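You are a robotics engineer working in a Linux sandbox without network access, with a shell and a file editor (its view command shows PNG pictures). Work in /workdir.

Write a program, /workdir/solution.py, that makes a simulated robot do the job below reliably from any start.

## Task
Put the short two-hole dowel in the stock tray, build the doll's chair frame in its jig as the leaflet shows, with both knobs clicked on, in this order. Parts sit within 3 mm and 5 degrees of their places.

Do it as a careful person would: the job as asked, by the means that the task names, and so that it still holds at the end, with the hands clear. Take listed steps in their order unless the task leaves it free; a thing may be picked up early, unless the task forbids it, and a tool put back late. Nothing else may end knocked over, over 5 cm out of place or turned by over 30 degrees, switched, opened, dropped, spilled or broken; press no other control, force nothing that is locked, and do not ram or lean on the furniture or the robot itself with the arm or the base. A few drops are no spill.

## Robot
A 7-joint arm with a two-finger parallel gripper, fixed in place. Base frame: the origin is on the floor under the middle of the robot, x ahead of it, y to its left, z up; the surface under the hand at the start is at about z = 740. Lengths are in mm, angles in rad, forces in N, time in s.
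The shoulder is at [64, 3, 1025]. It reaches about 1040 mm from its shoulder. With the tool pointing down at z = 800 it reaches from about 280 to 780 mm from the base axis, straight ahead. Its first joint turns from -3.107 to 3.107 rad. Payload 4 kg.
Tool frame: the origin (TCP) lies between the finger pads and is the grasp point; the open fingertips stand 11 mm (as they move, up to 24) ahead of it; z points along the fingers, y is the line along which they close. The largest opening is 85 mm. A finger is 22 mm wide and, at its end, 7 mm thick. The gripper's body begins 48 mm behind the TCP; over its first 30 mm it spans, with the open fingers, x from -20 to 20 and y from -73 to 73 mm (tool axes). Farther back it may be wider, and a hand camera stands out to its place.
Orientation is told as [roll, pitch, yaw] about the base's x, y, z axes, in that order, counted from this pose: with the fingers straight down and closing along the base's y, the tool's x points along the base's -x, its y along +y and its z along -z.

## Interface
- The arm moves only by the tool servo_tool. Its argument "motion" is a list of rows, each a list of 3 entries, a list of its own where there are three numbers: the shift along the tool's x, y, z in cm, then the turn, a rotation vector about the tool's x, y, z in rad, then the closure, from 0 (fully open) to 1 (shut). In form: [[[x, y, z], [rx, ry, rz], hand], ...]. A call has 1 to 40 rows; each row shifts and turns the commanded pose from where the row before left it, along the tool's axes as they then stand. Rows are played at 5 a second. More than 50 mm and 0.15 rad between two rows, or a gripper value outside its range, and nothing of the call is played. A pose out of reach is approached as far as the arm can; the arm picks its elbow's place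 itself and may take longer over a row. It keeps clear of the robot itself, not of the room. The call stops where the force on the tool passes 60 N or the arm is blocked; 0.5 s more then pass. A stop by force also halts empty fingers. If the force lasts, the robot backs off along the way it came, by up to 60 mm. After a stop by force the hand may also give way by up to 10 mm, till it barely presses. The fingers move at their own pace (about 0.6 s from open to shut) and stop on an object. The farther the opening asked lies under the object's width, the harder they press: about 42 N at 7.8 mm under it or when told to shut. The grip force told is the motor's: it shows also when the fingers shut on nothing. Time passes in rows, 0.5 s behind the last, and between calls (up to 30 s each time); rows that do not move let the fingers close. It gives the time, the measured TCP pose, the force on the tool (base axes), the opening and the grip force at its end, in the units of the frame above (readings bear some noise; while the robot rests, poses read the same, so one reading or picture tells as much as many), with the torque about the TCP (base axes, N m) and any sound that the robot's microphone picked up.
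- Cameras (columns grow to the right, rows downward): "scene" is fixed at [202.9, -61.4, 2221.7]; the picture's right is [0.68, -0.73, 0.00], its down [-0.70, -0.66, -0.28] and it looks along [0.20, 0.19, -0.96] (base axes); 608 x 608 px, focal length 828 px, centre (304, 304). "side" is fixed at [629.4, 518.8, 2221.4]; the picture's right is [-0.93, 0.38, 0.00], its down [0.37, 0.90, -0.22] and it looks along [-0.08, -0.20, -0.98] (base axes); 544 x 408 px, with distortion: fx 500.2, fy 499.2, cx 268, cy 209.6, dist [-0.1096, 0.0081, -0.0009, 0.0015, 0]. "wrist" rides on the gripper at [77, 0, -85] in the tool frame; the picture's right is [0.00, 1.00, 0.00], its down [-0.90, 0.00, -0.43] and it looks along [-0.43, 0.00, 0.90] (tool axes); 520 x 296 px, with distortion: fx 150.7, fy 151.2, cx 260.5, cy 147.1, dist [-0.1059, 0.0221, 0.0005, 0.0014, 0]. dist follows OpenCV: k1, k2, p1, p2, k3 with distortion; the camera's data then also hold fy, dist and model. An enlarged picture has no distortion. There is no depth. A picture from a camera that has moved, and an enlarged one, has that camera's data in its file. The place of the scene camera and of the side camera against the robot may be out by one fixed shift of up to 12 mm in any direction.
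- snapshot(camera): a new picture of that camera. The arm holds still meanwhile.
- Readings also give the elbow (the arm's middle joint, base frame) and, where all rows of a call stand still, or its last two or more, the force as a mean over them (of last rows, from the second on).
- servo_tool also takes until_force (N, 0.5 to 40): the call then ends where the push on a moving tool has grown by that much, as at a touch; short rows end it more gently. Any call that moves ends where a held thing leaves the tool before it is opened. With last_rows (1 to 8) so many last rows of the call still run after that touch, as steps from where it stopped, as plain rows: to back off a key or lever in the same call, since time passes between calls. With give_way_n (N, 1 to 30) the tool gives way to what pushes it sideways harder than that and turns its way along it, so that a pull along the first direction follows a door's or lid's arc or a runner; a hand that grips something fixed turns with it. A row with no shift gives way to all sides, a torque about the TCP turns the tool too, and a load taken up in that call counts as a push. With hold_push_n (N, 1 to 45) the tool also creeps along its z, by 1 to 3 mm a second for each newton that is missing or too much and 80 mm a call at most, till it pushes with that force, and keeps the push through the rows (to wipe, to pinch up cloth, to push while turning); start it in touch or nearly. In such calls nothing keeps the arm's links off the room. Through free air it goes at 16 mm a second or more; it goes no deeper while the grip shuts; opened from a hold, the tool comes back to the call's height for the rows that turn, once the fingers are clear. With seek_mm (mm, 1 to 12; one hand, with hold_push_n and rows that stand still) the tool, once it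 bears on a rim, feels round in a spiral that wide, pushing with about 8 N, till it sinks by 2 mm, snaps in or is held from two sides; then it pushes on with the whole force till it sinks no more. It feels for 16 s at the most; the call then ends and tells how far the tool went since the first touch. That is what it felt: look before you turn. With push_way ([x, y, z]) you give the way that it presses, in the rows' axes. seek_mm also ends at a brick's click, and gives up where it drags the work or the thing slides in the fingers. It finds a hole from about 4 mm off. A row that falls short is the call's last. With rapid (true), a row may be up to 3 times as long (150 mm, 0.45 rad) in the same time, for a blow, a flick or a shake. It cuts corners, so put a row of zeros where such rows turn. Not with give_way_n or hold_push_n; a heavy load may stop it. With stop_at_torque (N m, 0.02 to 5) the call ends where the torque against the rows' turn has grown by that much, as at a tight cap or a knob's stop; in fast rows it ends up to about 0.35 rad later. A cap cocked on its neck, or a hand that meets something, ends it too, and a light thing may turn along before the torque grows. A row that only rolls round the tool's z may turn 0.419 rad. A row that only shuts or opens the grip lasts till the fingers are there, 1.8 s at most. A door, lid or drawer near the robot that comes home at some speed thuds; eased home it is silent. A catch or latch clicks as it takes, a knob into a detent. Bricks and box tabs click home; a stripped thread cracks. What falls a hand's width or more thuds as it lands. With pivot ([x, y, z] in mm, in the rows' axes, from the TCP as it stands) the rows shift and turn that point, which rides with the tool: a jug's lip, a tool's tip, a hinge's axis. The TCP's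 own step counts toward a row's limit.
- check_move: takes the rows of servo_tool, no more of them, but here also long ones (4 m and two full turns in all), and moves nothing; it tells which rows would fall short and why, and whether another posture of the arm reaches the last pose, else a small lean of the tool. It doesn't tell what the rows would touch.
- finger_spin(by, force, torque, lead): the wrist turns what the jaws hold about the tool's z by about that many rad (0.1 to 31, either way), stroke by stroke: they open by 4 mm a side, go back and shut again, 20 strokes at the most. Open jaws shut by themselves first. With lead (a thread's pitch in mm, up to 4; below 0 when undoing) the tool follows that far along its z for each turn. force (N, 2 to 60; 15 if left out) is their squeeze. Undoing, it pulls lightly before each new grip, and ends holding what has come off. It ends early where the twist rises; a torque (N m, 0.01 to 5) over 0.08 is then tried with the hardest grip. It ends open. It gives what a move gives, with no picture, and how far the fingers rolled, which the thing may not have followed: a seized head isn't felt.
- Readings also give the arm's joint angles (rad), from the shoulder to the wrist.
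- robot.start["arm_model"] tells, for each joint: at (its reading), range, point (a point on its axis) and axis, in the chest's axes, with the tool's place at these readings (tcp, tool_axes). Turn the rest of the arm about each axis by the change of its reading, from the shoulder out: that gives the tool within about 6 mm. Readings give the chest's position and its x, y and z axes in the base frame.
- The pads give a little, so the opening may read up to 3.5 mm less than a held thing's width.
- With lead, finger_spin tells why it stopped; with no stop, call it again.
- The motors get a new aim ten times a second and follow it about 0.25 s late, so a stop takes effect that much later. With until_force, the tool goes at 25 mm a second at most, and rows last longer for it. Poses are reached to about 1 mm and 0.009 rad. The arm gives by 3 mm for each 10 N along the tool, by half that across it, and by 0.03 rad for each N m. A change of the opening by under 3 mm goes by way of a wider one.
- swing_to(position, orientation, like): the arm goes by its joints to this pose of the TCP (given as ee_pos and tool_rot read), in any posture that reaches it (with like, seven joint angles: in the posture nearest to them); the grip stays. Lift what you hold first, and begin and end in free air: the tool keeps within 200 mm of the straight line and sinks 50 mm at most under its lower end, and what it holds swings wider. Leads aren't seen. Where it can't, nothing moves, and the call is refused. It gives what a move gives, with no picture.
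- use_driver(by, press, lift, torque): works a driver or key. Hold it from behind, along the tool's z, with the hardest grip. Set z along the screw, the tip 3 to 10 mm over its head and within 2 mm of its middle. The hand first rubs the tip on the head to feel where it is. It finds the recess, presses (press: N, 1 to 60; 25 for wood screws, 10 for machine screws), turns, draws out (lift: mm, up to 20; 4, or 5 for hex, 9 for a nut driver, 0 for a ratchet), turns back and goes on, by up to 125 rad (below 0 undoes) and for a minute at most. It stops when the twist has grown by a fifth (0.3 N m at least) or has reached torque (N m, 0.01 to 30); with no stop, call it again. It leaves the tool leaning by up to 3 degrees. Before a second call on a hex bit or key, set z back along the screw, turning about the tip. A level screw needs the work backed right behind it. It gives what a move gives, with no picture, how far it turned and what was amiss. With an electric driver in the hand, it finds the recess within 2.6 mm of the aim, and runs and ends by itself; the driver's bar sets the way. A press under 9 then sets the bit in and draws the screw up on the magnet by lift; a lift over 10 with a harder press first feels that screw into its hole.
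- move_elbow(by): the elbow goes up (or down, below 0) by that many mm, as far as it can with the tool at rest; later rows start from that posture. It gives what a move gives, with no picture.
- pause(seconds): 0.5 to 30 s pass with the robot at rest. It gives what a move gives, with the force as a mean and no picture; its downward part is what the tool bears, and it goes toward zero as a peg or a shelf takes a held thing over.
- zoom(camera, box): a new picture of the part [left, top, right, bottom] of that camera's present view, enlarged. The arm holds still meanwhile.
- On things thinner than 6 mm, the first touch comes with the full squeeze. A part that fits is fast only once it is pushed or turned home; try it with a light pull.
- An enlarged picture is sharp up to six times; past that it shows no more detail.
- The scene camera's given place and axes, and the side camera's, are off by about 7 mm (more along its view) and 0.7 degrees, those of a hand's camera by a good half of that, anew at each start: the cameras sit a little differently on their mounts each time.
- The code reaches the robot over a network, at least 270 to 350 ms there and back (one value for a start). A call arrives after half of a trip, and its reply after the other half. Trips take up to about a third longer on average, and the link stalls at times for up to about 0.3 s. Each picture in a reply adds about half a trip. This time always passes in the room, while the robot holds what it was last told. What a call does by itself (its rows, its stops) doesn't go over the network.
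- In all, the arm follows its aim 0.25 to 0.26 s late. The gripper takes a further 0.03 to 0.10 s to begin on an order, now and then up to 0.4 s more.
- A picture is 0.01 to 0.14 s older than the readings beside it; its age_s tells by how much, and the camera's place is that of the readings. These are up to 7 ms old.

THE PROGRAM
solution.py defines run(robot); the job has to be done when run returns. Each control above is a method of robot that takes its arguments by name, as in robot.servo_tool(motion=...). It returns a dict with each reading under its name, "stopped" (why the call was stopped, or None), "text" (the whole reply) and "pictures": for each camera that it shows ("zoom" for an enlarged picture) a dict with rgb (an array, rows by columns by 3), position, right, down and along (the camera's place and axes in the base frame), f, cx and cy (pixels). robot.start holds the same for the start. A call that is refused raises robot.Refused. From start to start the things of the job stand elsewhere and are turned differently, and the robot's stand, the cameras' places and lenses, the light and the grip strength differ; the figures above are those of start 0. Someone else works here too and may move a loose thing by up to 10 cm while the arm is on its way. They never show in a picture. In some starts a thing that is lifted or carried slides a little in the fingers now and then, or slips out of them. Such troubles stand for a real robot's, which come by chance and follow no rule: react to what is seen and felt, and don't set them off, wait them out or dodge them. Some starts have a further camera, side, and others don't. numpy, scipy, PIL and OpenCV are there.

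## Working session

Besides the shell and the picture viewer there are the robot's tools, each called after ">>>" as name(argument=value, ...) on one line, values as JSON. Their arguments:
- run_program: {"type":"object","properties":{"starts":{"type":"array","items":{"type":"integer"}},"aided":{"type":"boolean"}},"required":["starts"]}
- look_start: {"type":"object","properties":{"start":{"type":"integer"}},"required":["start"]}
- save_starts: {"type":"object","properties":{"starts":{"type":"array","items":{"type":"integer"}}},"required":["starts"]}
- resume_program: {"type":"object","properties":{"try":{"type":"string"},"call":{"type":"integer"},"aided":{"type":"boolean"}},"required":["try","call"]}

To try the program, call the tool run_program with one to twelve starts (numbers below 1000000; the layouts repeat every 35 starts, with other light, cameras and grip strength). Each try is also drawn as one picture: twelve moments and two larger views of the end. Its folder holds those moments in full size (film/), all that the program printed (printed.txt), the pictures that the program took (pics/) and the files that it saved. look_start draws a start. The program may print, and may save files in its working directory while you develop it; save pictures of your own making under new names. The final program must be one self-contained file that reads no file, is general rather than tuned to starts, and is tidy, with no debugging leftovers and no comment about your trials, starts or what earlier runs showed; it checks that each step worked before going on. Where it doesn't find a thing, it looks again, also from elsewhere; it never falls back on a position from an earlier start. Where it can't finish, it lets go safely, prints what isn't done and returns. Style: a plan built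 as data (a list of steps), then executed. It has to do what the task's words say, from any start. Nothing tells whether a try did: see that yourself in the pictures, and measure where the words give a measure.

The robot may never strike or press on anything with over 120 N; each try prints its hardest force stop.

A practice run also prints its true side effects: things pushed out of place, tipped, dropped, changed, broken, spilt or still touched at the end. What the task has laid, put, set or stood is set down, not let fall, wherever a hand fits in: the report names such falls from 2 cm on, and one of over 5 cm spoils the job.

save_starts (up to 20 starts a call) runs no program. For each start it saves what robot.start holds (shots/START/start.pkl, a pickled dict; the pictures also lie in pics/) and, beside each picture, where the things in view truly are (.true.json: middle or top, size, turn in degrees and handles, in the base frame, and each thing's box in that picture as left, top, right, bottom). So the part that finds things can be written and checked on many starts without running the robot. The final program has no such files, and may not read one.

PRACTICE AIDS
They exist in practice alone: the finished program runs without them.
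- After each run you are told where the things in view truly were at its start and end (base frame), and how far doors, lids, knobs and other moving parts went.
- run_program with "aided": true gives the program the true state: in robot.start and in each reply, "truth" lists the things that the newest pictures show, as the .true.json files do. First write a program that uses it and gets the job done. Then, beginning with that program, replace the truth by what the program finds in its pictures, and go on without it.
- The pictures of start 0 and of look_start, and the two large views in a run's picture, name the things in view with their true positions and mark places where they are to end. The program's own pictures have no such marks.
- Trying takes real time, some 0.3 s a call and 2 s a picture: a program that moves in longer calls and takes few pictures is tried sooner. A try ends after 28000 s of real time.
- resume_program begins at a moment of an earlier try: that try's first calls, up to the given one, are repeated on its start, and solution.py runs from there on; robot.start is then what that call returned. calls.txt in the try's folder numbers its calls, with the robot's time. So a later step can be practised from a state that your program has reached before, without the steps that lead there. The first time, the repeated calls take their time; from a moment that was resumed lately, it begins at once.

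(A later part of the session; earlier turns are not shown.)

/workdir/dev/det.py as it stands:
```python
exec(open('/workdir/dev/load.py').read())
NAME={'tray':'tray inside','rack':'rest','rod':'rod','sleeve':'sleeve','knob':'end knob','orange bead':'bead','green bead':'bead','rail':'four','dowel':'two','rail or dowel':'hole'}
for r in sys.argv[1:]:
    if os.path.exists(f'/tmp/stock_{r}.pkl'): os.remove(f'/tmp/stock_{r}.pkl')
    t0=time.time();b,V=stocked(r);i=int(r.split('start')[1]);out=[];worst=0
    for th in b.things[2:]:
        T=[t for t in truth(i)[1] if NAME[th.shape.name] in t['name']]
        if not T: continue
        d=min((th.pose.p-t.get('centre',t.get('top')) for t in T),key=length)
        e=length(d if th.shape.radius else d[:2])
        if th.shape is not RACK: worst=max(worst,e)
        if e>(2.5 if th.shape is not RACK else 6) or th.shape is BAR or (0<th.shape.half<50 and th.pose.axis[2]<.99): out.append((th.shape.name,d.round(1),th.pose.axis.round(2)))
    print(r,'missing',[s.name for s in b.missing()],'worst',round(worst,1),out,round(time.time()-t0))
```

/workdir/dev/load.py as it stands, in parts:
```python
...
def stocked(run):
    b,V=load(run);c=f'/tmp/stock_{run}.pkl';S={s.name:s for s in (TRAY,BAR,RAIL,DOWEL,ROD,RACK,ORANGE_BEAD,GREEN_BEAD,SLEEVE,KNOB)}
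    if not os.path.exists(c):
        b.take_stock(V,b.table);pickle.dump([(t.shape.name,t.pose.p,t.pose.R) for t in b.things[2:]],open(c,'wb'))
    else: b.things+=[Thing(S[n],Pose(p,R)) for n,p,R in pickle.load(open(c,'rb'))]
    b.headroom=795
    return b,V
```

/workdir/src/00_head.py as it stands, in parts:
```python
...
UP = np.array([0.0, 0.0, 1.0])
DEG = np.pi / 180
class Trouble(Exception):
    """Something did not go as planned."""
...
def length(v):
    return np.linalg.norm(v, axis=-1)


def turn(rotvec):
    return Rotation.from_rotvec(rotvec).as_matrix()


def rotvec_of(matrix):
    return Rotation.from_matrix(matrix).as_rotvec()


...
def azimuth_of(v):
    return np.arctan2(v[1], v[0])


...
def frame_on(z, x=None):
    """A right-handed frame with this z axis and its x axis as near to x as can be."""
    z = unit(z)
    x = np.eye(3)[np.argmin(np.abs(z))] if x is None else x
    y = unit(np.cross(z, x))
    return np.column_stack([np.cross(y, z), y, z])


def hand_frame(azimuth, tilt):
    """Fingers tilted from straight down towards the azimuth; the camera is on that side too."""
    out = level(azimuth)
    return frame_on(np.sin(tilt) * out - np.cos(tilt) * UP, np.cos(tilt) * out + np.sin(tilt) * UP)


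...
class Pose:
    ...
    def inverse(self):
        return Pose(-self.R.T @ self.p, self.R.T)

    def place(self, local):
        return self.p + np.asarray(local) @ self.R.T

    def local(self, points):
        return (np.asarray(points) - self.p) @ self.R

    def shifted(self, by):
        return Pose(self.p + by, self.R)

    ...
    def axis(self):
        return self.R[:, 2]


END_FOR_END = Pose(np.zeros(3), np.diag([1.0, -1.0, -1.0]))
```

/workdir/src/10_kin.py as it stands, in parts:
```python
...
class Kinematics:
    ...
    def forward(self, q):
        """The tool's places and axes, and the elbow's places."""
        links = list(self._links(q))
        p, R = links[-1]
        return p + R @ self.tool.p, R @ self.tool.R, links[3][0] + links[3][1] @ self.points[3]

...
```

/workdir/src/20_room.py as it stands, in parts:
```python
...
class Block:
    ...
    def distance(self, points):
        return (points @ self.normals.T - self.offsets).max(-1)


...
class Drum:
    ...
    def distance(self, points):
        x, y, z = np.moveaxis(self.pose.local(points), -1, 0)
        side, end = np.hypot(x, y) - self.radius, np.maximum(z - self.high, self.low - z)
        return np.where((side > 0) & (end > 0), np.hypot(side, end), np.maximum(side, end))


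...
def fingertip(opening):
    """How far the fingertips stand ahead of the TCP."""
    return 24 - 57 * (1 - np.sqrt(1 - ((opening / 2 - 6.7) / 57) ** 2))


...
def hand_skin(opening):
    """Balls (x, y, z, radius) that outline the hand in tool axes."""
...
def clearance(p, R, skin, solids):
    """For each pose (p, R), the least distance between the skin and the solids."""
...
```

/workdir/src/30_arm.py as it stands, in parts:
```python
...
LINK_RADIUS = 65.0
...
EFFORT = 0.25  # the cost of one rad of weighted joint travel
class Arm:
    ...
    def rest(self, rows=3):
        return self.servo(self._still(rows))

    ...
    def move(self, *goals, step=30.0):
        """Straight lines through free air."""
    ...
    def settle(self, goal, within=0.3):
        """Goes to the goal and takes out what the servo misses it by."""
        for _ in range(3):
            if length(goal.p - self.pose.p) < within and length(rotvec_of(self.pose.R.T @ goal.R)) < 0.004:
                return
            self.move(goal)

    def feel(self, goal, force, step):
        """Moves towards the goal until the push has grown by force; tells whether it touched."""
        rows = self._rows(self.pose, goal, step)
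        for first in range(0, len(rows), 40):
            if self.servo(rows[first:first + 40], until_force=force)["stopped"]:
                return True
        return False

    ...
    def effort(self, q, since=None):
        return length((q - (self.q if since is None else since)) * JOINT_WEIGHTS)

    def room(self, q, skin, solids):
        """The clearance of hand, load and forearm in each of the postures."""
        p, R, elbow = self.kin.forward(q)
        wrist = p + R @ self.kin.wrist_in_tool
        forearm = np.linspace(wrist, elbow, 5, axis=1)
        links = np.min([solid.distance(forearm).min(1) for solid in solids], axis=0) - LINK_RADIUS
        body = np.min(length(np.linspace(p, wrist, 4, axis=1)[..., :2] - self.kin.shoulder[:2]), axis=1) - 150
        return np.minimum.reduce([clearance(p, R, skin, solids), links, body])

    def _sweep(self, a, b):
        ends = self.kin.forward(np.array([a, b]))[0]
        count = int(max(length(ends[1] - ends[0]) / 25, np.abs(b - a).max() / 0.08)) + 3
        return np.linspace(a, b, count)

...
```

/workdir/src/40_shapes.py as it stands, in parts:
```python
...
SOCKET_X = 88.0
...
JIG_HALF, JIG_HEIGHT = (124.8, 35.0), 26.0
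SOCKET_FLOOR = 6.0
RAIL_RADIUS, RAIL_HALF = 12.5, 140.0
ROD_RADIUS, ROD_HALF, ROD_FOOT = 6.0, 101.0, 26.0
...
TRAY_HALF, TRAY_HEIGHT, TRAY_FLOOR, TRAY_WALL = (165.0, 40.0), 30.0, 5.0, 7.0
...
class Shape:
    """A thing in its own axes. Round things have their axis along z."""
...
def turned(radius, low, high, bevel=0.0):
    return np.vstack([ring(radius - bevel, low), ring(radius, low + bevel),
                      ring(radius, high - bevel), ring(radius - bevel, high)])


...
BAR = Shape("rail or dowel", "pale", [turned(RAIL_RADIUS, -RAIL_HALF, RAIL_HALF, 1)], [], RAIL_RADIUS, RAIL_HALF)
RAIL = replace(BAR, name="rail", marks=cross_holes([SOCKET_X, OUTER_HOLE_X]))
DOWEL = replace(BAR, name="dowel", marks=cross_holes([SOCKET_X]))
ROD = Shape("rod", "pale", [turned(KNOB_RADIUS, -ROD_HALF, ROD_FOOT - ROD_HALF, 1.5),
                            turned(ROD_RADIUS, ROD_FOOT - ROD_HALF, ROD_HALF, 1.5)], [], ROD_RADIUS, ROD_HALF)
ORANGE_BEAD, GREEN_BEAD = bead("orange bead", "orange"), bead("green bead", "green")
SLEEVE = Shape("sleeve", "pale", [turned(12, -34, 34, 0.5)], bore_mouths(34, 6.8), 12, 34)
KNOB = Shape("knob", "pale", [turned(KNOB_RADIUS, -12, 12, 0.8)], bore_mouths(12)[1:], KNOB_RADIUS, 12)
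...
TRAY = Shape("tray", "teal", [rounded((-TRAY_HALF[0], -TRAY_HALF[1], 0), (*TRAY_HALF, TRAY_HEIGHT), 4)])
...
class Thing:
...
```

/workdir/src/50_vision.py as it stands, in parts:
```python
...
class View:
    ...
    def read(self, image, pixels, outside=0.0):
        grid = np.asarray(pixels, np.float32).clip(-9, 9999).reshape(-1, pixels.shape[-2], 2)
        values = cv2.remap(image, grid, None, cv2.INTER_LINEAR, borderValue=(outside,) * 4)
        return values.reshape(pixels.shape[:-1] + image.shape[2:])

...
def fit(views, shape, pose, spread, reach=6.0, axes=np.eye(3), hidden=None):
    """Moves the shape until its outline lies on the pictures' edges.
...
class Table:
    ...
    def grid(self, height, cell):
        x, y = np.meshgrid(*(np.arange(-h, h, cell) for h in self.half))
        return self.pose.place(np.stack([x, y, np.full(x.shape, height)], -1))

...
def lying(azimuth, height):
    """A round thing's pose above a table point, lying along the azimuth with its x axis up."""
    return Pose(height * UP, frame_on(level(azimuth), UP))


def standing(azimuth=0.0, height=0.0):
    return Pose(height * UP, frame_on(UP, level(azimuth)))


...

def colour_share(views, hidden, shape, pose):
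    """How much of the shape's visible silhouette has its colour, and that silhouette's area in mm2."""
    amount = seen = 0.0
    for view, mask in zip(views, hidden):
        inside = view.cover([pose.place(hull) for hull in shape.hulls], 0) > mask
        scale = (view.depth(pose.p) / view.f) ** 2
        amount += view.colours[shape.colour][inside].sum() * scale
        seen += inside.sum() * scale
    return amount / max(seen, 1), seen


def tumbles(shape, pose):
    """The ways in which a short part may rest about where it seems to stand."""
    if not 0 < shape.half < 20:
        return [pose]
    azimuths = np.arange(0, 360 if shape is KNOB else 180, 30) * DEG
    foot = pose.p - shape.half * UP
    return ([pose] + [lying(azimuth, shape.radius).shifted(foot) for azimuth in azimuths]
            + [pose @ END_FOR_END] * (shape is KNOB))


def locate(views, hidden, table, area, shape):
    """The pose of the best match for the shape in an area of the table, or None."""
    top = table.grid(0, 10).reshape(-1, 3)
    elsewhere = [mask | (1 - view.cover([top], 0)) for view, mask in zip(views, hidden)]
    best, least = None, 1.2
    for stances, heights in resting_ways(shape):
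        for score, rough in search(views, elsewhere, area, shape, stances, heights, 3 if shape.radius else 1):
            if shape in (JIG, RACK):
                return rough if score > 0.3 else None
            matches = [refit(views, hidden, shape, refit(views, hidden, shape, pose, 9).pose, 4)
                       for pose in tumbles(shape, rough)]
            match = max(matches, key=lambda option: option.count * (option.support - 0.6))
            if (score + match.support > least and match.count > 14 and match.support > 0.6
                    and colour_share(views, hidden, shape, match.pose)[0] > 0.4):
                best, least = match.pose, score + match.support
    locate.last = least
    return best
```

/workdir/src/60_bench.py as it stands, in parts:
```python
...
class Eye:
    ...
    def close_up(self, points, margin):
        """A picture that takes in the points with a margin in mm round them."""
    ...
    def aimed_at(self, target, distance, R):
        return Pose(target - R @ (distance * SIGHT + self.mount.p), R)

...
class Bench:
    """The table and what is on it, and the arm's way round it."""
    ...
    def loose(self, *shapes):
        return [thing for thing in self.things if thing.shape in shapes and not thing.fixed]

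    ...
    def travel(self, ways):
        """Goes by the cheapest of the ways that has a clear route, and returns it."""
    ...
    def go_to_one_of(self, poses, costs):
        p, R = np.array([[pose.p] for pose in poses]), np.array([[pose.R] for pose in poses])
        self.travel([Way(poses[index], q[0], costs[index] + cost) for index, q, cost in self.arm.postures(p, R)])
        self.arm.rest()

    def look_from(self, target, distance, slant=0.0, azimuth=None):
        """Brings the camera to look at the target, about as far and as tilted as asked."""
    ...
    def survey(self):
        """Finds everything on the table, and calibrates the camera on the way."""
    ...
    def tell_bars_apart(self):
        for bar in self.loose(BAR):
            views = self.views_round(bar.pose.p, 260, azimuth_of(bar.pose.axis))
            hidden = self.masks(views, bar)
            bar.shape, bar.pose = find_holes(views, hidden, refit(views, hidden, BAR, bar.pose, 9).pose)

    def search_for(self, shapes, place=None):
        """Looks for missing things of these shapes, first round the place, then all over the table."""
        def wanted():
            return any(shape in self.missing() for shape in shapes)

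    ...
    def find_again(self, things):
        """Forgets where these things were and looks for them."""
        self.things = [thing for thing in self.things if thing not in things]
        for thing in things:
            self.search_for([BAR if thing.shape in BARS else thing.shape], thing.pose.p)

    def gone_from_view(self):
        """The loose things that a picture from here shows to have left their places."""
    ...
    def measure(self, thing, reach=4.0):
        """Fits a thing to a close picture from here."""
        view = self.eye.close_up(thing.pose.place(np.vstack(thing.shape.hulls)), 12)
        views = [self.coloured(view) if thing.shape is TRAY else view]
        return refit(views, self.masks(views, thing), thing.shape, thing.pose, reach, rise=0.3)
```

```bash
cd /workdir && python - <<'E'
s=open('/workdir/src/50_vision.py').read()
s=s.replace('''def tumbles(shape, pose):
    """The ways in which a short part may rest about where it seems to stand."""
    if not 0 < shape.half < 20:
''','''def alternatives(shape, pose):
    """The poses that a rough one may stand for: long parts slid along, short ones tumbled."""
    if shape.half > 100:
        return [pose.shifted(slide * pose.axis) for slide in (0, -12, 12)]
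    if not 0 < shape.half < 20:
''').replace("in tumbles(shape, rough)","in alternatives(shape, rough)")
s=s.replace("stances, heights, 3 if shape.radius else 1):\n","stances, heights, 3 if shape.radius else 1):\n            if score + 1 <= least:\n                break\n")
open('/workdir/src/50_vision.py','w').write(s)
E
cat > src/70_plan.py <<'E'

# ---------------------------------------------------------------- choosing grips

FINGER_GAP = 3.5  # between each open finger and the thing
LEAST_ROOM = 2.4
LEAST_ABOVE_TABLE = 1.7
PICK_RISE = 80.0


@dataclass
class Grip:
    pose: Pose  # the thing's, in tool axes
    cost: float


@dataclass
class Hold(Way):
    """A way to have a gripped thing at a pose; the way's own pose is straight above that."""
    grip: Grip = None
    tool: Pose = None
    thing: Thing = None


def open_for(shape):
    return 2 * (shape.radius + FINGER_GAP)


def grip_pose(lean, roll, along, x, z):
    """A thing whose axis leans from the wrist towards the camera, and crosses the pads at (x, z)."""
    R = turn([0, np.pi - lean, 0]) @ turn(roll * UP)
    return Pose(np.array([x, 0, z]) - along * R[:, 2], R)


def grips_for(shape, final):
    """The grips worth trying, best first. A final grip is one to fit the thing in with."""
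    if shape in BARS:
        leans, best_lean = (45, 60, 72, 82, 90, 98, 108, 120, 135), 90
        places = (0, -6, 6, -13, 13, -22, 22, -34, 34) + (() if final else (-75, 75, -100, 100, -122, 122))
    elif shape is ROD:
        leans, best_lean, places = (55, 65, 75, 85, -65, -75), 70, (-10, -30, 10, 30, 75)
    elif shape is KNOB:
        leans, best_lean, places = (0, 15, 30, 45, 60, 75, -15, -30), 20, (0, 3)
    else:
        leans, best_lean = (0, 15, 30, 42, 53, 60, 70, -40, -50), 45
        places = (8, 22, -8) if shape is SLEEVE else (0,)
    rolls = (0, -8, 8, -16, 16, -24, 24, -34, 34) if shape is RAIL and final else (0,)
    pad_points = list(product((0,) if shape.half > 30 else (0, -4.5, 4.5), (9, 14, 17.5, 19.5, 22)))
    grips = []
    for lean, roll, along, (x, z) in product(np.array(leans) * DEG, np.array(rolls) * DEG, places, pad_points):
        pose = grip_pose(lean, roll, along, x, z)
        beyond = fingertip(2 * shape.radius) - z
        margin = beyond * abs(np.sin(lean)) + 5 * abs(np.cos(lean)) if shape.half > 30 else min(beyond, 11 - abs(x))
        if margin < 4 or (shape is RAIL and final and not shows_a_hole(pose)):
            continue
        cost = abs(lean - best_lean * DEG) + abs(roll) + abs(along - places[0]) / 60 + 5 / margin
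        grips.append(Grip(pose, cost))
    return sorted(grips, key=lambda grip: grip.cost)


def shows_a_hole(pose):
    """Whether the camera sees an inner hole of a rail that has this pose in tool axes."""
    x, _, z = pose.place((RAIL_RADIUS, 0, SOCKET_X))
    return -45 * DEG < np.arctan2(x - 77, z + 85) < 13 * DEG


def likenesses(shape, pose, by_holes):
    """The poses in which a thing looks the same, or does so but for its holes."""
    ends = [pose] if shape in (ROD, KNOB) else [pose, pose @ END_FOR_END]
    if by_holes:
        return [end @ standing(roll) for end in ends for roll in (0, np.pi)]
    ends = [Pose(end.p, frame_on(end.axis, UP if abs(end.axis[2]) < 0.9 else None)) for end in ends]
    return [end @ standing(roll) for end in ends for roll in np.arange(0, 360, 10) * DEG]


class Planner:
    """Finds grips with which a thing can be both picked up and put where it is wanted."""

    def __init__(self, bench):
        self.bench, self.arm = bench, bench.arm

    def holds(self, thing, grips, poses, rise, costs=None):
        """All clear ways, by straight descent, to have the thing in one of the grips at one of the poses."""
        R = np.einsum("vij,gkj->gvik", [pose.R for pose in poses], [grip.pose.R for grip in grips])
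        p = np.array([pose.p for pose in poses]) - np.einsum("gvij,gj->gvi", R, [grip.pose.p for grip in grips])
        skin, solids = hand_skin(open_for(thing.shape)), self.bench.solids(thing)
        g, v = np.nonzero((R[..., 2, 2] < -0.03) & (np.abs(R[..., 2, 1]) < 0.6))
        p, R = p[g, v], R[g, v]
        keep = (p[:, 2] + (R[:, 2] @ skin[:, :3].T - skin[:, 3]).min(1)
                > self.bench.table.pose.p[2] + LEAST_ABOVE_TABLE)
        room = np.where(keep, np.inf, 0.0)
        for height in (0, 25, rise / 2, rise):
            keep = room > LEAST_ROOM
            room[keep] = np.minimum(room[keep], clearance(p[keep] + height * UP, R[keep], skin, solids))
        g, v, p, R, room = (values[room > LEAST_ROOM] for values in (g, v, p, R, room))
        if not len(g):
            return []
        heights = np.array([rise, rise / 2, 0])[:, None] * UP
        found = self.arm.postures(p[:, None] + heights, np.repeat(R[:, None], 3, axis=1))
        if not found:
            return []
        arm_room = self.arm.forearm_room(np.array([q[-1] for _, q, _ in found]), solids)
        extra = 8 / room + 1.2 * np.abs(R[:, 2, 1]) + (0 if costs is None else np.array(costs)[v])
        return [Hold(Pose(p[i] + rise * UP, R[i]), q[0], cost + extra[i], grips[g[i]], Pose(p[i], R[i]), thing)
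                for (i, q, cost), free in zip(found, arm_room) if free > 15]

    def picks(self, thing, targets, rise, final, costs=None):
        """The ways to pick the thing up for one of the targets, with the cost of the whole move."""
        grips = grips_for(thing.shape, final)
        poses = likenesses(thing.shape, thing.pose, final and thing.shape is RAIL)
        batch = max(3000 // max(len(poses), len(targets)), 8)
        found = []
        for first in range(0, len(grips), batch):
            if found and min(pick.cost for pick in found) < grips[first].cost + 2.5:
                break
            picks = self.holds(thing, grips[first:first + batch], poses, PICK_RISE)
            usable = list({id(pick.grip): pick.grip for pick in picks}.values())
            puts = self.holds(thing, usable, targets, rise, costs) if usable else []
            for grip in usable:
                ends = [put for put in puts if put.grip is grip]
                postures, prices = np.array([put.posture for put in ends]), [put.cost for put in ends]
                for pick in (pick for pick in picks if ends and pick.grip is grip):
                    pick.cost += grip.cost + np.min(prices + EFFORT * self.arm.effort(postures, pick.posture))
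                    found.append(pick)
        return found

    def free_places(self, thing):
        """Poses for a thing on a clear and handy part of the table, and what each one costs."""
        table, shape = self.bench.table, thing.shape
        spots = Table(table.pose, table.half - 60).grid(0, 35).reshape(-1, 3)
        solids = self.bench.solids(thing)
        outward = azimuth_of(self.bench.jig.pose.p - self.arm.kin.shoulder)
        stances = [(lying(outward + change * DEG, shape.radius), 0) for change in range(0, 180, 30)]
        if shape is ROD:
            stances = [(lying(outward + change * DEG, 9), 0) for change in range(0, 360, 60)]
        elif shape.half < 100:
            stances = [(standing(0, shape.half), 0)] + [(stance, 4) for stance, _ in stances[::3]]
        places = []
        for stance, penalty in stances:
            along = np.linspace(-shape.half, shape.half, 9)[:, None] * stance.axis
            points = spots[:, None] + stance.p + along
            room = np.min([solid.distance(points).min(1) for solid in solids], axis=0) - shape.radius
            on_table = (np.abs(table.pose.local(points)[..., :2]) < table.half - 30).all((1, 2))
            cost = (penalty + 60 / room.clip(1, 70) + np.abs(length(spots - self.arm.kin.shoulder) - 600) / 150
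                    + length(spots - thing.pose.p) / 600)
            cost[~on_table | (room < 14)] = np.inf
            places += [(stance.shifted(spots[i]), cost[i]) for i in np.argsort(cost)[:2] if np.isfinite(cost[i])]
        return sorted(places, key=lambda place: place[1])
E
python - <<'E'
s=open('/workdir/src/30_arm.py').read()
a=s.index("    def room(self, q, skin, solids):");b=s.index("    def _sweep(")
s=s[:a]+'''    def forearm_room(self, q, solids):
        """In each of the postures, the forearm's clearance from the solids and the hand's from the robot."""
        p, R, elbow = self.kin.forward(q)
        wrist = p + R @ self.kin.wrist_in_tool
        forearm = np.linspace(wrist, elbow, 5, axis=1)
        links = np.min([solid.distance(forearm).min(1) for solid in solids], axis=0) - LINK_RADIUS
        body = np.min(length(np.linspace(p, wrist, 4, axis=1)[..., :2] - self.kin.shoulder[:2]), axis=1) - 150
        return np.minimum(links, body)

    def room(self, q, skin, solids):
        """The clearance of hand, load and forearm in each of the postures."""
        p, R, _ = self.kin.forward(q)
        return np.minimum(clearance(p, R, skin, solids), self.forearm_room(q, solids))

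'''+s[b:]
open('/workdir/src/30_arm.py','w').write(s)
E
python dev/det.py 010_start29
```

```text
010_start29 missing [] worst 1.8 [] 45
```

```bash
cd /workdir && python - <<'E'
s=open('/workdir/src/70_plan.py').read()
s=s.replace('''        batch = max(3000''','''        askew = [4 * np.arccos(min(abs(pose.R[:, 0] @ thing.pose.R[:, 0]), 1)) * (thing.shape is RAIL) for pose in poses]
        batch = max(3000''').replace("poses, PICK_RISE)","poses, PICK_RISE, askew)")
s=s.replace('''class Planner:''','''def aligned(pose, goal, by_holes=False):
    """The likeness of the goal that a thing at this pose reaches by the least turn."""
    if by_holes:
        return min(likenesses(RAIL, goal, True), key=lambda other: length(rotvec_of(pose.R.T @ other.R)))
    return Pose(goal.p, frame_on(goal.axis * np.sign(goal.axis @ pose.axis), pose.R[:, 0]))


class Planner:''')
s=s.replace('''        return sorted(places, key=lambda place: place[1])
''','''        places = [(pose, cost + 4 * np.arccos(min(abs(pose.R[2, 0]), 1)) * (shape is RAIL))
                  for place, cost in places for pose in likenesses(shape, place, False)]
        if not places:
            raise Trouble("there is no free place on the table")
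        return zip(*places)
''')
open('/workdir/src/70_plan.py','w').write(s)
E
cat > src/80_job.py <<'E'

# ---------------------------------------------------------------- the job

@dataclass(frozen=True)
class Step:
    text: str
    shape: Shape
    how: str  # "lay" in the tray, "stand" in a socket, "thread" on the rods or "click" on a tip
    side: int  # -1 or 1 for one of the rods, 0 for both or neither
    foot: float  # how high above the table the part's underside comes to rest


def both(text, shape, how, foot):
    return [Step(text % which, shape, how, side, foot) for which, side in (("first", -1), ("second", 1))]


STACK = SOCKET_FLOOR + np.cumsum([ROD_FOOT, 25, 22, 68, 22, 25])
TIP_HEIGHT = SOCKET_FLOOR + 2 * ROD_HALF

PLAN = [
    Step("put the two-hole dowel in the stock tray", DOWEL, "lay", 0, TRAY_FLOOR),
    *both("stand the %s rod in the jig", ROD, "stand", SOCKET_FLOOR),
    Step("thread the lower rail on by its inner holes", RAIL, "thread", 0, STACK[0]),
    *both("thread the %s orange bead on", ORANGE_BEAD, "thread", STACK[1]),
    *both("thread the %s sleeve on", SLEEVE, "thread", STACK[2]),
    *both("thread the %s green bead on", GREEN_BEAD, "thread", STACK[3]),
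    Step("thread the upper rail on by its inner holes", RAIL, "thread", 0, STACK[4]),
    *both("click the %s knob on", KNOB, "click", STACK[5]),
]

SQUEEZE = 9.0  # how far under a thing's width the opening is asked
ATTEMPTS = 6


class Builder:
    """Carries out the steps."""

    def __init__(self, robot):
        self.bench = Bench(robot)
        self.arm, self.eye = self.bench.arm, self.bench.eye
        self.planner = Planner(self.bench)
        self.tips = {}  # where the tips of the standing rods were last seen

    # ---- where things go

    def tray(self):
        self.bench.search_for([TRAY])
        if not self.bench.loose(TRAY):
            raise Trouble("the tray was not found")
        return self.bench.loose(TRAY)[0]

    def seat(self, step):
        base = self.tray() if step.how == "lay" else self.bench.jig
        if step.shape in BARS:
            return base.pose @ lying(0, step.foot + RAIL_RADIUS)
        return base.pose @ standing(0, step.foot + step.shape.half).shifted([step.side * SOCKET_X, 0, 0])

    @staticmethod
    def depth(step):
        """How far the part sinks from where it first meets the tray, socket or rod."""
        return {"lay": TRAY_HEIGHT, "stand": JIG_HEIGHT}.get(step.how, TIP_HEIGHT) - step.foot

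    def rise(self, step):
        return {"lay": PICK_RISE, "stand": ROD_HALF + 45}.get(step.how, self.depth(step) + 25)

    def entry(self, step):
        """The part's pose where it first meets the tray, socket or rod."""
        pose = self.seat(step).shifted(self.depth(step) * UP)
        if step.how in ("lay", "stand"):
            return pose
        if step.side:
            return Pose(np.append(self.tips[step.side][:2], pose.p[2]), pose.R)
        middle, span = (self.tips[1] + self.tips[-1]) / 2, self.tips[1] - self.tips[-1]
        return lying(azimuth_of(span), 0).shifted(np.append(middle[:2], pose.p[2]))

    # ---- picking up

    def fetch(self, step):
        """Picks up a part for the step, after moving it to a better place if need be."""
        bench = self.bench
        if step.shape in BARS:
            bench.search_for([BAR])
            bench.tell_bars_apart()
        elif not bench.loose(step.shape):
            bench.search_for([step.shape])
        parts = bench.loose(step.shape)
        if not parts:
            bench.find_again(bench.loose(BAR))
            raise Trouble("no %s was found" % step.shape.name)
        seats = likenesses(step.shape, self.seat(step), step.shape is RAIL)
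        picks = [pick for part in parts for pick in self.planner.picks(part, seats, self.rise(step), True)]
        if picks:
            return self.pick_up(picks)
        for part in parts:
            places, costs = self.planner.free_places(part)
            picks += self.planner.picks(part, places, PICK_RISE, False, costs)
        if not picks:
            bench.find_again(parts)
            raise Trouble("the %s cannot be gripped where it lies" % step.shape.name)
        self.pick_up(picks)
        self.set_aside()
        raise Trouble("the %s had to be moved first" % step.shape.name)

    def pick_up(self, picks):
        bench, arm = self.bench, self.arm
        arm.grip(open_for(picks[0].thing.shape))
        pick = bench.travel(picks)
        thing = pick.thing
        arm.rest()
        gone = bench.gone_from_view()
        seen = bench.measure(thing)
        if seen.support < 0.65 or length(seen.pose.p - thing.pose.p) > 5:
            gone = [thing] + [other for other in gone if other is not thing]
        if gone:
            bench.find_again(gone)
            raise Trouble("the %s was not where it had been" % gone[0].shape.name)
        thing.pose = seen.pose
        tool = aligned(pick.tool @ pick.grip.pose, thing.pose) @ pick.grip.pose.inverse()
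        arm.settle(tool.shifted(45 * UP))
        if arm.feel(tool.shifted(3 * UP), force=5, step=5):
            arm.move(pick.pose)
            bench.find_again([thing])
            raise Trouble("the hand met something on its way to the %s" % thing.shape.name)
        arm.rest()
        arm.settle(tool)
        arm.grip(2 * thing.shape.radius - SQUEEZE)
        held = arm.pose.inverse() @ thing.pose
        bench.things.remove(thing)
        bench.load = Thing(thing.shape, held.shifted([0, -held.p[1], 0]))
        self.check_load()
        arm.move(tool.shifted(20 * UP), pick.pose, step=12)
        self.check_load()

    def holding(self):
        return self.bench.load and -4.5 < self.arm.opening - 2 * self.bench.load.shape.radius < 2.5

    def check_load(self):
        if not self.holding():
            raise Trouble("the %s is not in the fingers" % self.bench.load.shape.name)

    def measure_load(self):
        """Finds how the part sits in the fingers."""
        self.check_load()
        load, tool = self.bench.load, self.arm.pose
        view = self.eye.close_up((tool @ load.pose).place(np.vstack(load.shape.hulls)), 8)
        found = fit_held(view, load.shape, tool @ load.pose)
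        if found.support < 0.45:
            raise Trouble("the %s cannot be made out in the fingers" % load.shape.name)
        load.pose = tool.inverse() @ found.pose

    # ---- putting down

    def carry_to(self, poses, rise, costs=None):
        """Brings the load straight above one of the poses."""
        load = self.bench.load
        raised = [pose.shifted(3 * UP) for pose in poses]
        hold = self.bench.travel(self.planner.holds(load, [Grip(load.pose, 0)], raised, rise - 3, costs))
        self.arm.rest()
        self.check_load()
        return (hold.tool @ load.pose).shifted(-3 * UP)

    def tool_for(self, pose, by_holes=False):
        load = self.bench.load
        return aligned(self.arm.pose @ load.pose, pose, by_holes) @ load.pose.inverse()

    def let_go(self, rise):
        """Opens the fingers and draws them straight up."""
        load = self.bench.load
        self.arm.grip(open_for(load.shape))
        self.bench.load = None
        self.arm.move(self.arm.pose.shifted(12 * UP), self.arm.pose.shifted(rise * UP), step=20)

    def set_aside(self):
        """Sets the load down on a clear part of the table, and looks where it has come to rest."""
        load = self.bench.load
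        places, costs = self.planner.free_places(load)
        tool = self.tool_for(self.carry_to(places, PICK_RISE, costs))
        if not self.arm.feel(tool.shifted(5 * UP), force=4, step=4):
            self.arm.feel(tool.shifted(-12 * UP), force=3, step=1)
        thing = Thing(load.shape, self.arm.pose @ load.pose)
        self.let_go(PICK_RISE)
        self.bench.find_again([thing])

    def fit_in(self, step):
        """Brings the load to its seat and lets go of it there."""
        self.carry_to(likenesses(step.shape, self.seat(step), step.shape is RAIL), self.rise(step))
        if step.how == "lay":
            self.check_tray()
        for _ in range(4):
            if self.enter(step) and self.sink(step):
                self.bench.things.append(Thing(step.shape, self.seat(step), fixed=True))
                self.let_go(self.rise(step))
                return
        raise Trouble("the %s does not go in" % step.shape.name)

    def check_tray(self):
        tray = self.tray()
        seen = self.bench.measure(tray)
        if seen.support < 0.5 or length(seen.pose.p - tray.pose.p) > 5:
            self.bench.find_again([tray])
            raise Trouble("the tray was not where it had been")
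        tray.pose = seen.pose

    def enter(self, step):
        """Measures the load just above its way in, and feels it past the mouth."""
        arm, by_holes = self.arm, step.shape is RAIL
        arm.move(self.tool_for(self.entry(step), by_holes).shifted(16 * UP))
        self.measure_load()
        tool = self.tool_for(self.entry(step), by_holes)
        arm.settle(tool.shifted(5 * UP))
        past = 4 if step.how == "click" else 8
        touched = arm.feel(tool.shifted(-past * UP), force=3, step=1.2)
        self.check_load()
        return not touched or arm.pose.p[2] < tool.p[2] - 3.5

    def sink(self, step):
        """Lowers the load to its seat; tells whether it got there."""
        arm = self.arm
        tool = self.tool_for(self.seat(step), step.shape is RAIL)
        if step.how == "click":
            return self.press_home(tool)
        if arm.pose.p[2] < tool.p[2] + 6 or not arm.feel(tool.shifted(4 * UP), force=8, step=5):
            arm.feel(tool.shifted(-6 * UP), force=3, step=1)
        self.check_load()
        return arm.pose.p[2] < tool.p[2] + 5

    def press_home(self, tool):
        arm = self.arm
        arm.feel(tool.shifted(-14 * UP), force=32, step=1)
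        return arm.pose.p[2] < tool.p[2] + 3

    # ---- checking

    def inspect(self, step):
        """Looks whether the step's part is in its seat, and where the rods' tips are."""
        bench = self.bench
        seat = self.seat(step)
        if step.how == "lay":
            bench.look_from(seat.p, 260, 0, azimuth_of(seat.axis) + np.pi / 2)
        else:
            across = azimuth_of(bench.jig.pose.R[:, 1])
            middle = bench.jig.pose.place(TIP_HEIGHT * UP)
            poses = [self.eye.aimed_at(middle, 190, hand_frame(across + half_turn + change * DEG, tilt * DEG))
                     for half_turn in (0, np.pi) for change in (0, -25, 25) for tilt in (0, 15)]
            bench.go_to_one_of(poses, [0, 0.3, 0.6, 0.9, 0.6, 0.9] * 2)
        thing = next((thing for thing in bench.things if thing.fixed and length(thing.pose.p - seat.p) < 1),
                     Thing(step.shape, seat, fixed=True))
        seen = bench.measure(thing, 3)
        self.see_tips(step, seen.pose)
        return seen

    def see_tips(self, step, part):
        jig = self.bench.jig.pose
        for side in [step.side] * (step.how == "stand") + list(self.tips):
            foot = jig.shifted(jig.R @ (side * SOCKET_X, 0, SOCKET_FLOOR))
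            if step.how == "click":
                continue
            if step.foot == STACK[4]:
                self.tips[side] = part.place((0, 0, side * SOCKET_X))
                continue
            view = self.eye.close_up(foot.place([(0, 0, 2 * ROD_HALF - 40), (0, 0, 2 * ROD_HALF)]), 16)
            found = fit([view], ROD_TIP, foot, np.array([0.2, 0.2, 0.2, 0.02, 0.02, 0]), 6)
            self.tips[side] = (found.pose if found.support > 0.5 else foot).place(2 * ROD_HALF * UP)

    def carry_out(self, step):
        for attempt in range(ATTEMPTS):
            try:
                if not self.bench.load:
                    self.fetch(step)
                self.fit_in(step)
                self.inspect(step)
                return
            except Trouble as why:
                trouble = why
                print("%s: %s" % (step.text, why))
                self.recover()
        raise trouble

    def recover(self):
        load = self.bench.load
        if load and not self.holding():
            thing = Thing(load.shape, self.arm.pose @ load.pose)
            self.let_go(PICK_RISE)
            self.bench.find_again([thing])


def run(robot):
    builder, remaining = Builder(robot), list(PLAN)
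    try:
        builder.bench.survey()
        while remaining:
            builder.carry_out(remaining[0])
            remaining.pop(0)
    except Trouble as why:
        print("Stopped: %s. Not done: %s." % (why, "; ".join(step.text for step in remaining)))
E
python - <<'E'
s=open('/workdir/src/50_vision.py').read()
s=s.replace('''def colour_share(''','''def fit_held(view, shape, pose):
    """Fits a thing that may have slid or swung between the pads."""
    axes = frame_on(pose.axis, -np.cross(view.tool.R[:, 1], pose.axis))
    spread = np.array([4, 0.5, 4, 0.015, 0.06, 0.1])
    return max((fit([view], shape, pose, spread, reach, axes) for reach in (2.5, 6)), key=lambda found: found.support)


def colour_share(''')
open('/workdir/src/50_vision.py','w').write(s)
s=open('/workdir/src/40_shapes.py').read()
s=s.replace('''ORANGE_BEAD, GREEN_BEAD =''','''ROD_TIP = Shape("rod's tip", "pale", [turned(ROD_RADIUS, 2 * ROD_HALF - 35, 2 * ROD_HALF, 1.5)])
ORANGE_BEAD, GREEN_BEAD =''')
open('/workdir/src/40_shapes.py','w').write(s)
E
cat > dev/plan.py <<'E'
exec(open('/workdir/dev/load.py').read())
def desc(h):
    G=h.grip.pose;return f"lean {np.degrees(np.arctan2(G.axis[0],-G.axis[2])):.0f} roll {np.degrees(np.arcsin(G.R[1,0])):.0f} p{G.p.round()} tool tilt {np.degrees(np.arccos(-h.tool.R[2,2])):.0f} yroll {np.degrees(np.arcsin(h.tool.R[2,1])):.0f} cost {h.cost:.1f}"
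for r in sys.argv[1:]:
    b,V=stocked(r);B=Builder.__new__(Builder);B.bench=b;B.arm=b.arm;B.planner=Planner(b);b.arm.q=np.array(b.REC[10][0]['joint angles']);print(r)
    for st in PLAN:
        t0=time.time();seats=likenesses(st.shape,B.seat(st),st.shape is RAIL)
        per=[B.planner.picks(p,seats,B.rise(st),True) for p in b.loose(st.shape)];P=sum(per,[])
        if not P:
            for p in b.loose(st.shape):
                pl,c=B.planner.free_places(p);P+=B.planner.picks(p,pl,PICK_RISE,False,c)
            print('  RELOCATE',len(P))
        if not P: print('  FAIL',st.text);continue
        h=min(P,key=lambda h:h.cost+EFFORT*b.arm.effort(h.posture));print('  ',st.shape.name,[len(x) for x in per],desc(h),round(time.time()-t0,1))
        b.things.remove(h.thing);b.things.append(Thing(st.shape,B.seat(st),True))
E
(python dev/plan.py 010_start16 010_start29 >/tmp/o1 2>&1 & python dev/plan.py 010_start2  > /tmp/o2 2>&1; wait; cat /tmp/o1 /tmp/o2)
```

```text
010_start16
   dowel [664] lean 90 roll 0 p[ 0.  0. 14.] tool tilt 0 yroll 0 cost 5.2 4.8
   rod [116, 132] lean 85 roll 0 p[10.  0.  8.] tool tilt 5 yroll 0 cost 2.9 7.3
   rod [132] lean 75 roll 0 p[10.  0. 15.] tool tilt 33 yroll -30 cost 3.4 2.9
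   rail [4, 0] lean 90 roll -16 p[ 6.  0. 20.] tool tilt 17 yroll -17 cost 5.0 5.0
   orange bead [11, 18] lean 53 roll 0 p[-4.  0. 18.] tool tilt 53 yroll 0 cost 3.8 8.9
   orange bead [11] lean 53 roll 0 p[-4.  0. 18.] tool tilt 53 yroll 0 cost 4.3 3.3
   sleeve [668, 920] lean 42 roll 0 p[-5.  0. 15.] tool tilt 42 yroll 0 cost 2.2 25.2
   sleeve [1002] lean 53 roll 0 p[-6.  0. 14.] tool tilt 53 yroll 0 cost 1.9 13.5
   green bead [68, 107] lean 30 roll 0 p[-4.  0. 18.] tool tilt 30 yroll -0 cost 3.0 2.8
   green bead [68] lean 42 roll 0 p[-4.  0. 18.] tool tilt 42 yroll 0 cost 3.2 1.3
  RELOCATE 66
   rail [0] lean 72 roll 0 p[-116.    0.   55.] tool tilt 18 yroll 0 cost 6.5 7.6
   knob [1833, 2101] lean 15 roll 0 p[-1.  0. 17.] tool tilt 15 yroll -0 cost 2.0 23.7
   knob [2101] lean 15 roll 0 p[-1.  0. 17.] tool tilt 15 yroll -0 cost 1.9 10.7
010_start29
   dowel [980] lean 90 roll 0 p[ 0.  0. 14.] tool tilt 4 yroll 0 cost 5.2 8.9
   rod [64, 86] lean 75 roll 0 p[10.  0. 11.] tool tilt 18 yroll -10 cost 2.5 5.3
   rod [64] lean 85 roll 0 p[10.  0. 19.] tool tilt 5 yroll 0 cost 3.8 2.1
   rail [422, 0] lean 98 roll 16 p[ 0.  0. 20.] tool tilt 18 yroll 16 cost 4.9 18.0
   orange bead [19, 6] lean -40 roll 0 p[ 4.  0. 18.] tool tilt 40 yroll -0 cost 5.0 9.8
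   orange bead [6] lean 53 roll 0 p[-4.  0. 18.] tool tilt 53 yroll 0 cost 5.5 4.6
   sleeve [1121, 1031] lean 42 roll 0 p[-5.  0. 15.] tool tilt 42 yroll 0 cost 1.8 24.4
   sleeve [1192] lean 42 roll 0 p[-5.  0. 15.] tool tilt 42 yroll -0 cost 1.9 11.7
   green bead [115, 200] lean 30 roll 0 p[-4.  0. 18.] tool tilt 30 yroll 0 cost 3.0 4.9
   green bead [170] lean 0 roll 0 p[ 4.  0. 18.] tool tilt 0 yroll 0 cost 3.7 3.5
  RELOCATE 0
  FAIL thread the upper rail on by its inner holes
   knob [1742, 2083] lean 15 roll 0 p[-1.  0. 17.] tool tilt 15 yroll 0 cost 2.0 20.6
   knob [2083] lean 15 roll 0 p[-1.  0. 17.] tool tilt 15 yroll 0 cost 2.1 9.7
010_start2
   dowel [416] lean 90 roll 0 p[-34.   0.  14.] tool tilt 0 yroll 0 cost 4.5 4.0
   rod [26, 18] lean 85 roll 0 p[10.  0. 17.] tool tilt 21 yroll -20 cost 3.4 3.3
   rod [18] lean 85 roll 0 p[10.  0. 19.] tool tilt 11 yroll -10 cost 4.5 1.4
   rail [0, 220] lean 90 roll -16 p[ 6.  0. 18.] tool tilt 18 yroll -18 cost 4.2 15.4
   orange bead [26, 25] lean 53 roll 0 p[-4.  0. 18.] tool tilt 53 yroll -0 cost 2.4 1.9
   orange bead [25] lean 53 roll 0 p[-4.  0. 18.] tool tilt 53 yroll 0 cost 2.5 0.8
   sleeve [1014, 946] lean 42 roll 0 p[-5.  0. 15.] tool tilt 42 yroll 0 cost 1.7 24.3
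   sleeve [1014] lean 42 roll 0 p[-5.  0. 20.] tool tilt 42 yroll 0 cost 2.1 12.3
   green bead [104, 46] lean 30 roll 0 p[-4.  0. 18.] tool tilt 30 yroll 0 cost 3.0 2.7
   green bead [104] lean 30 roll 0 p[-4.  0. 18.] tool tilt 30 yroll -0 cost 2.9 1.3
  RELOCATE 61
   rail [0] lean 108 roll 0 p[95.  0. 50.] tool tilt 20 yroll -10 cost 7.6 10.3
   knob [404, 238] lean 30 roll 0 p[-6.  0. 20.] tool tilt 30 yroll -0 cost 2.7 11.8
   knob [404] lean 30 roll 0 p[-6.  0. 20.] tool tilt 30 yroll -0 cost 2.8 6.7
```

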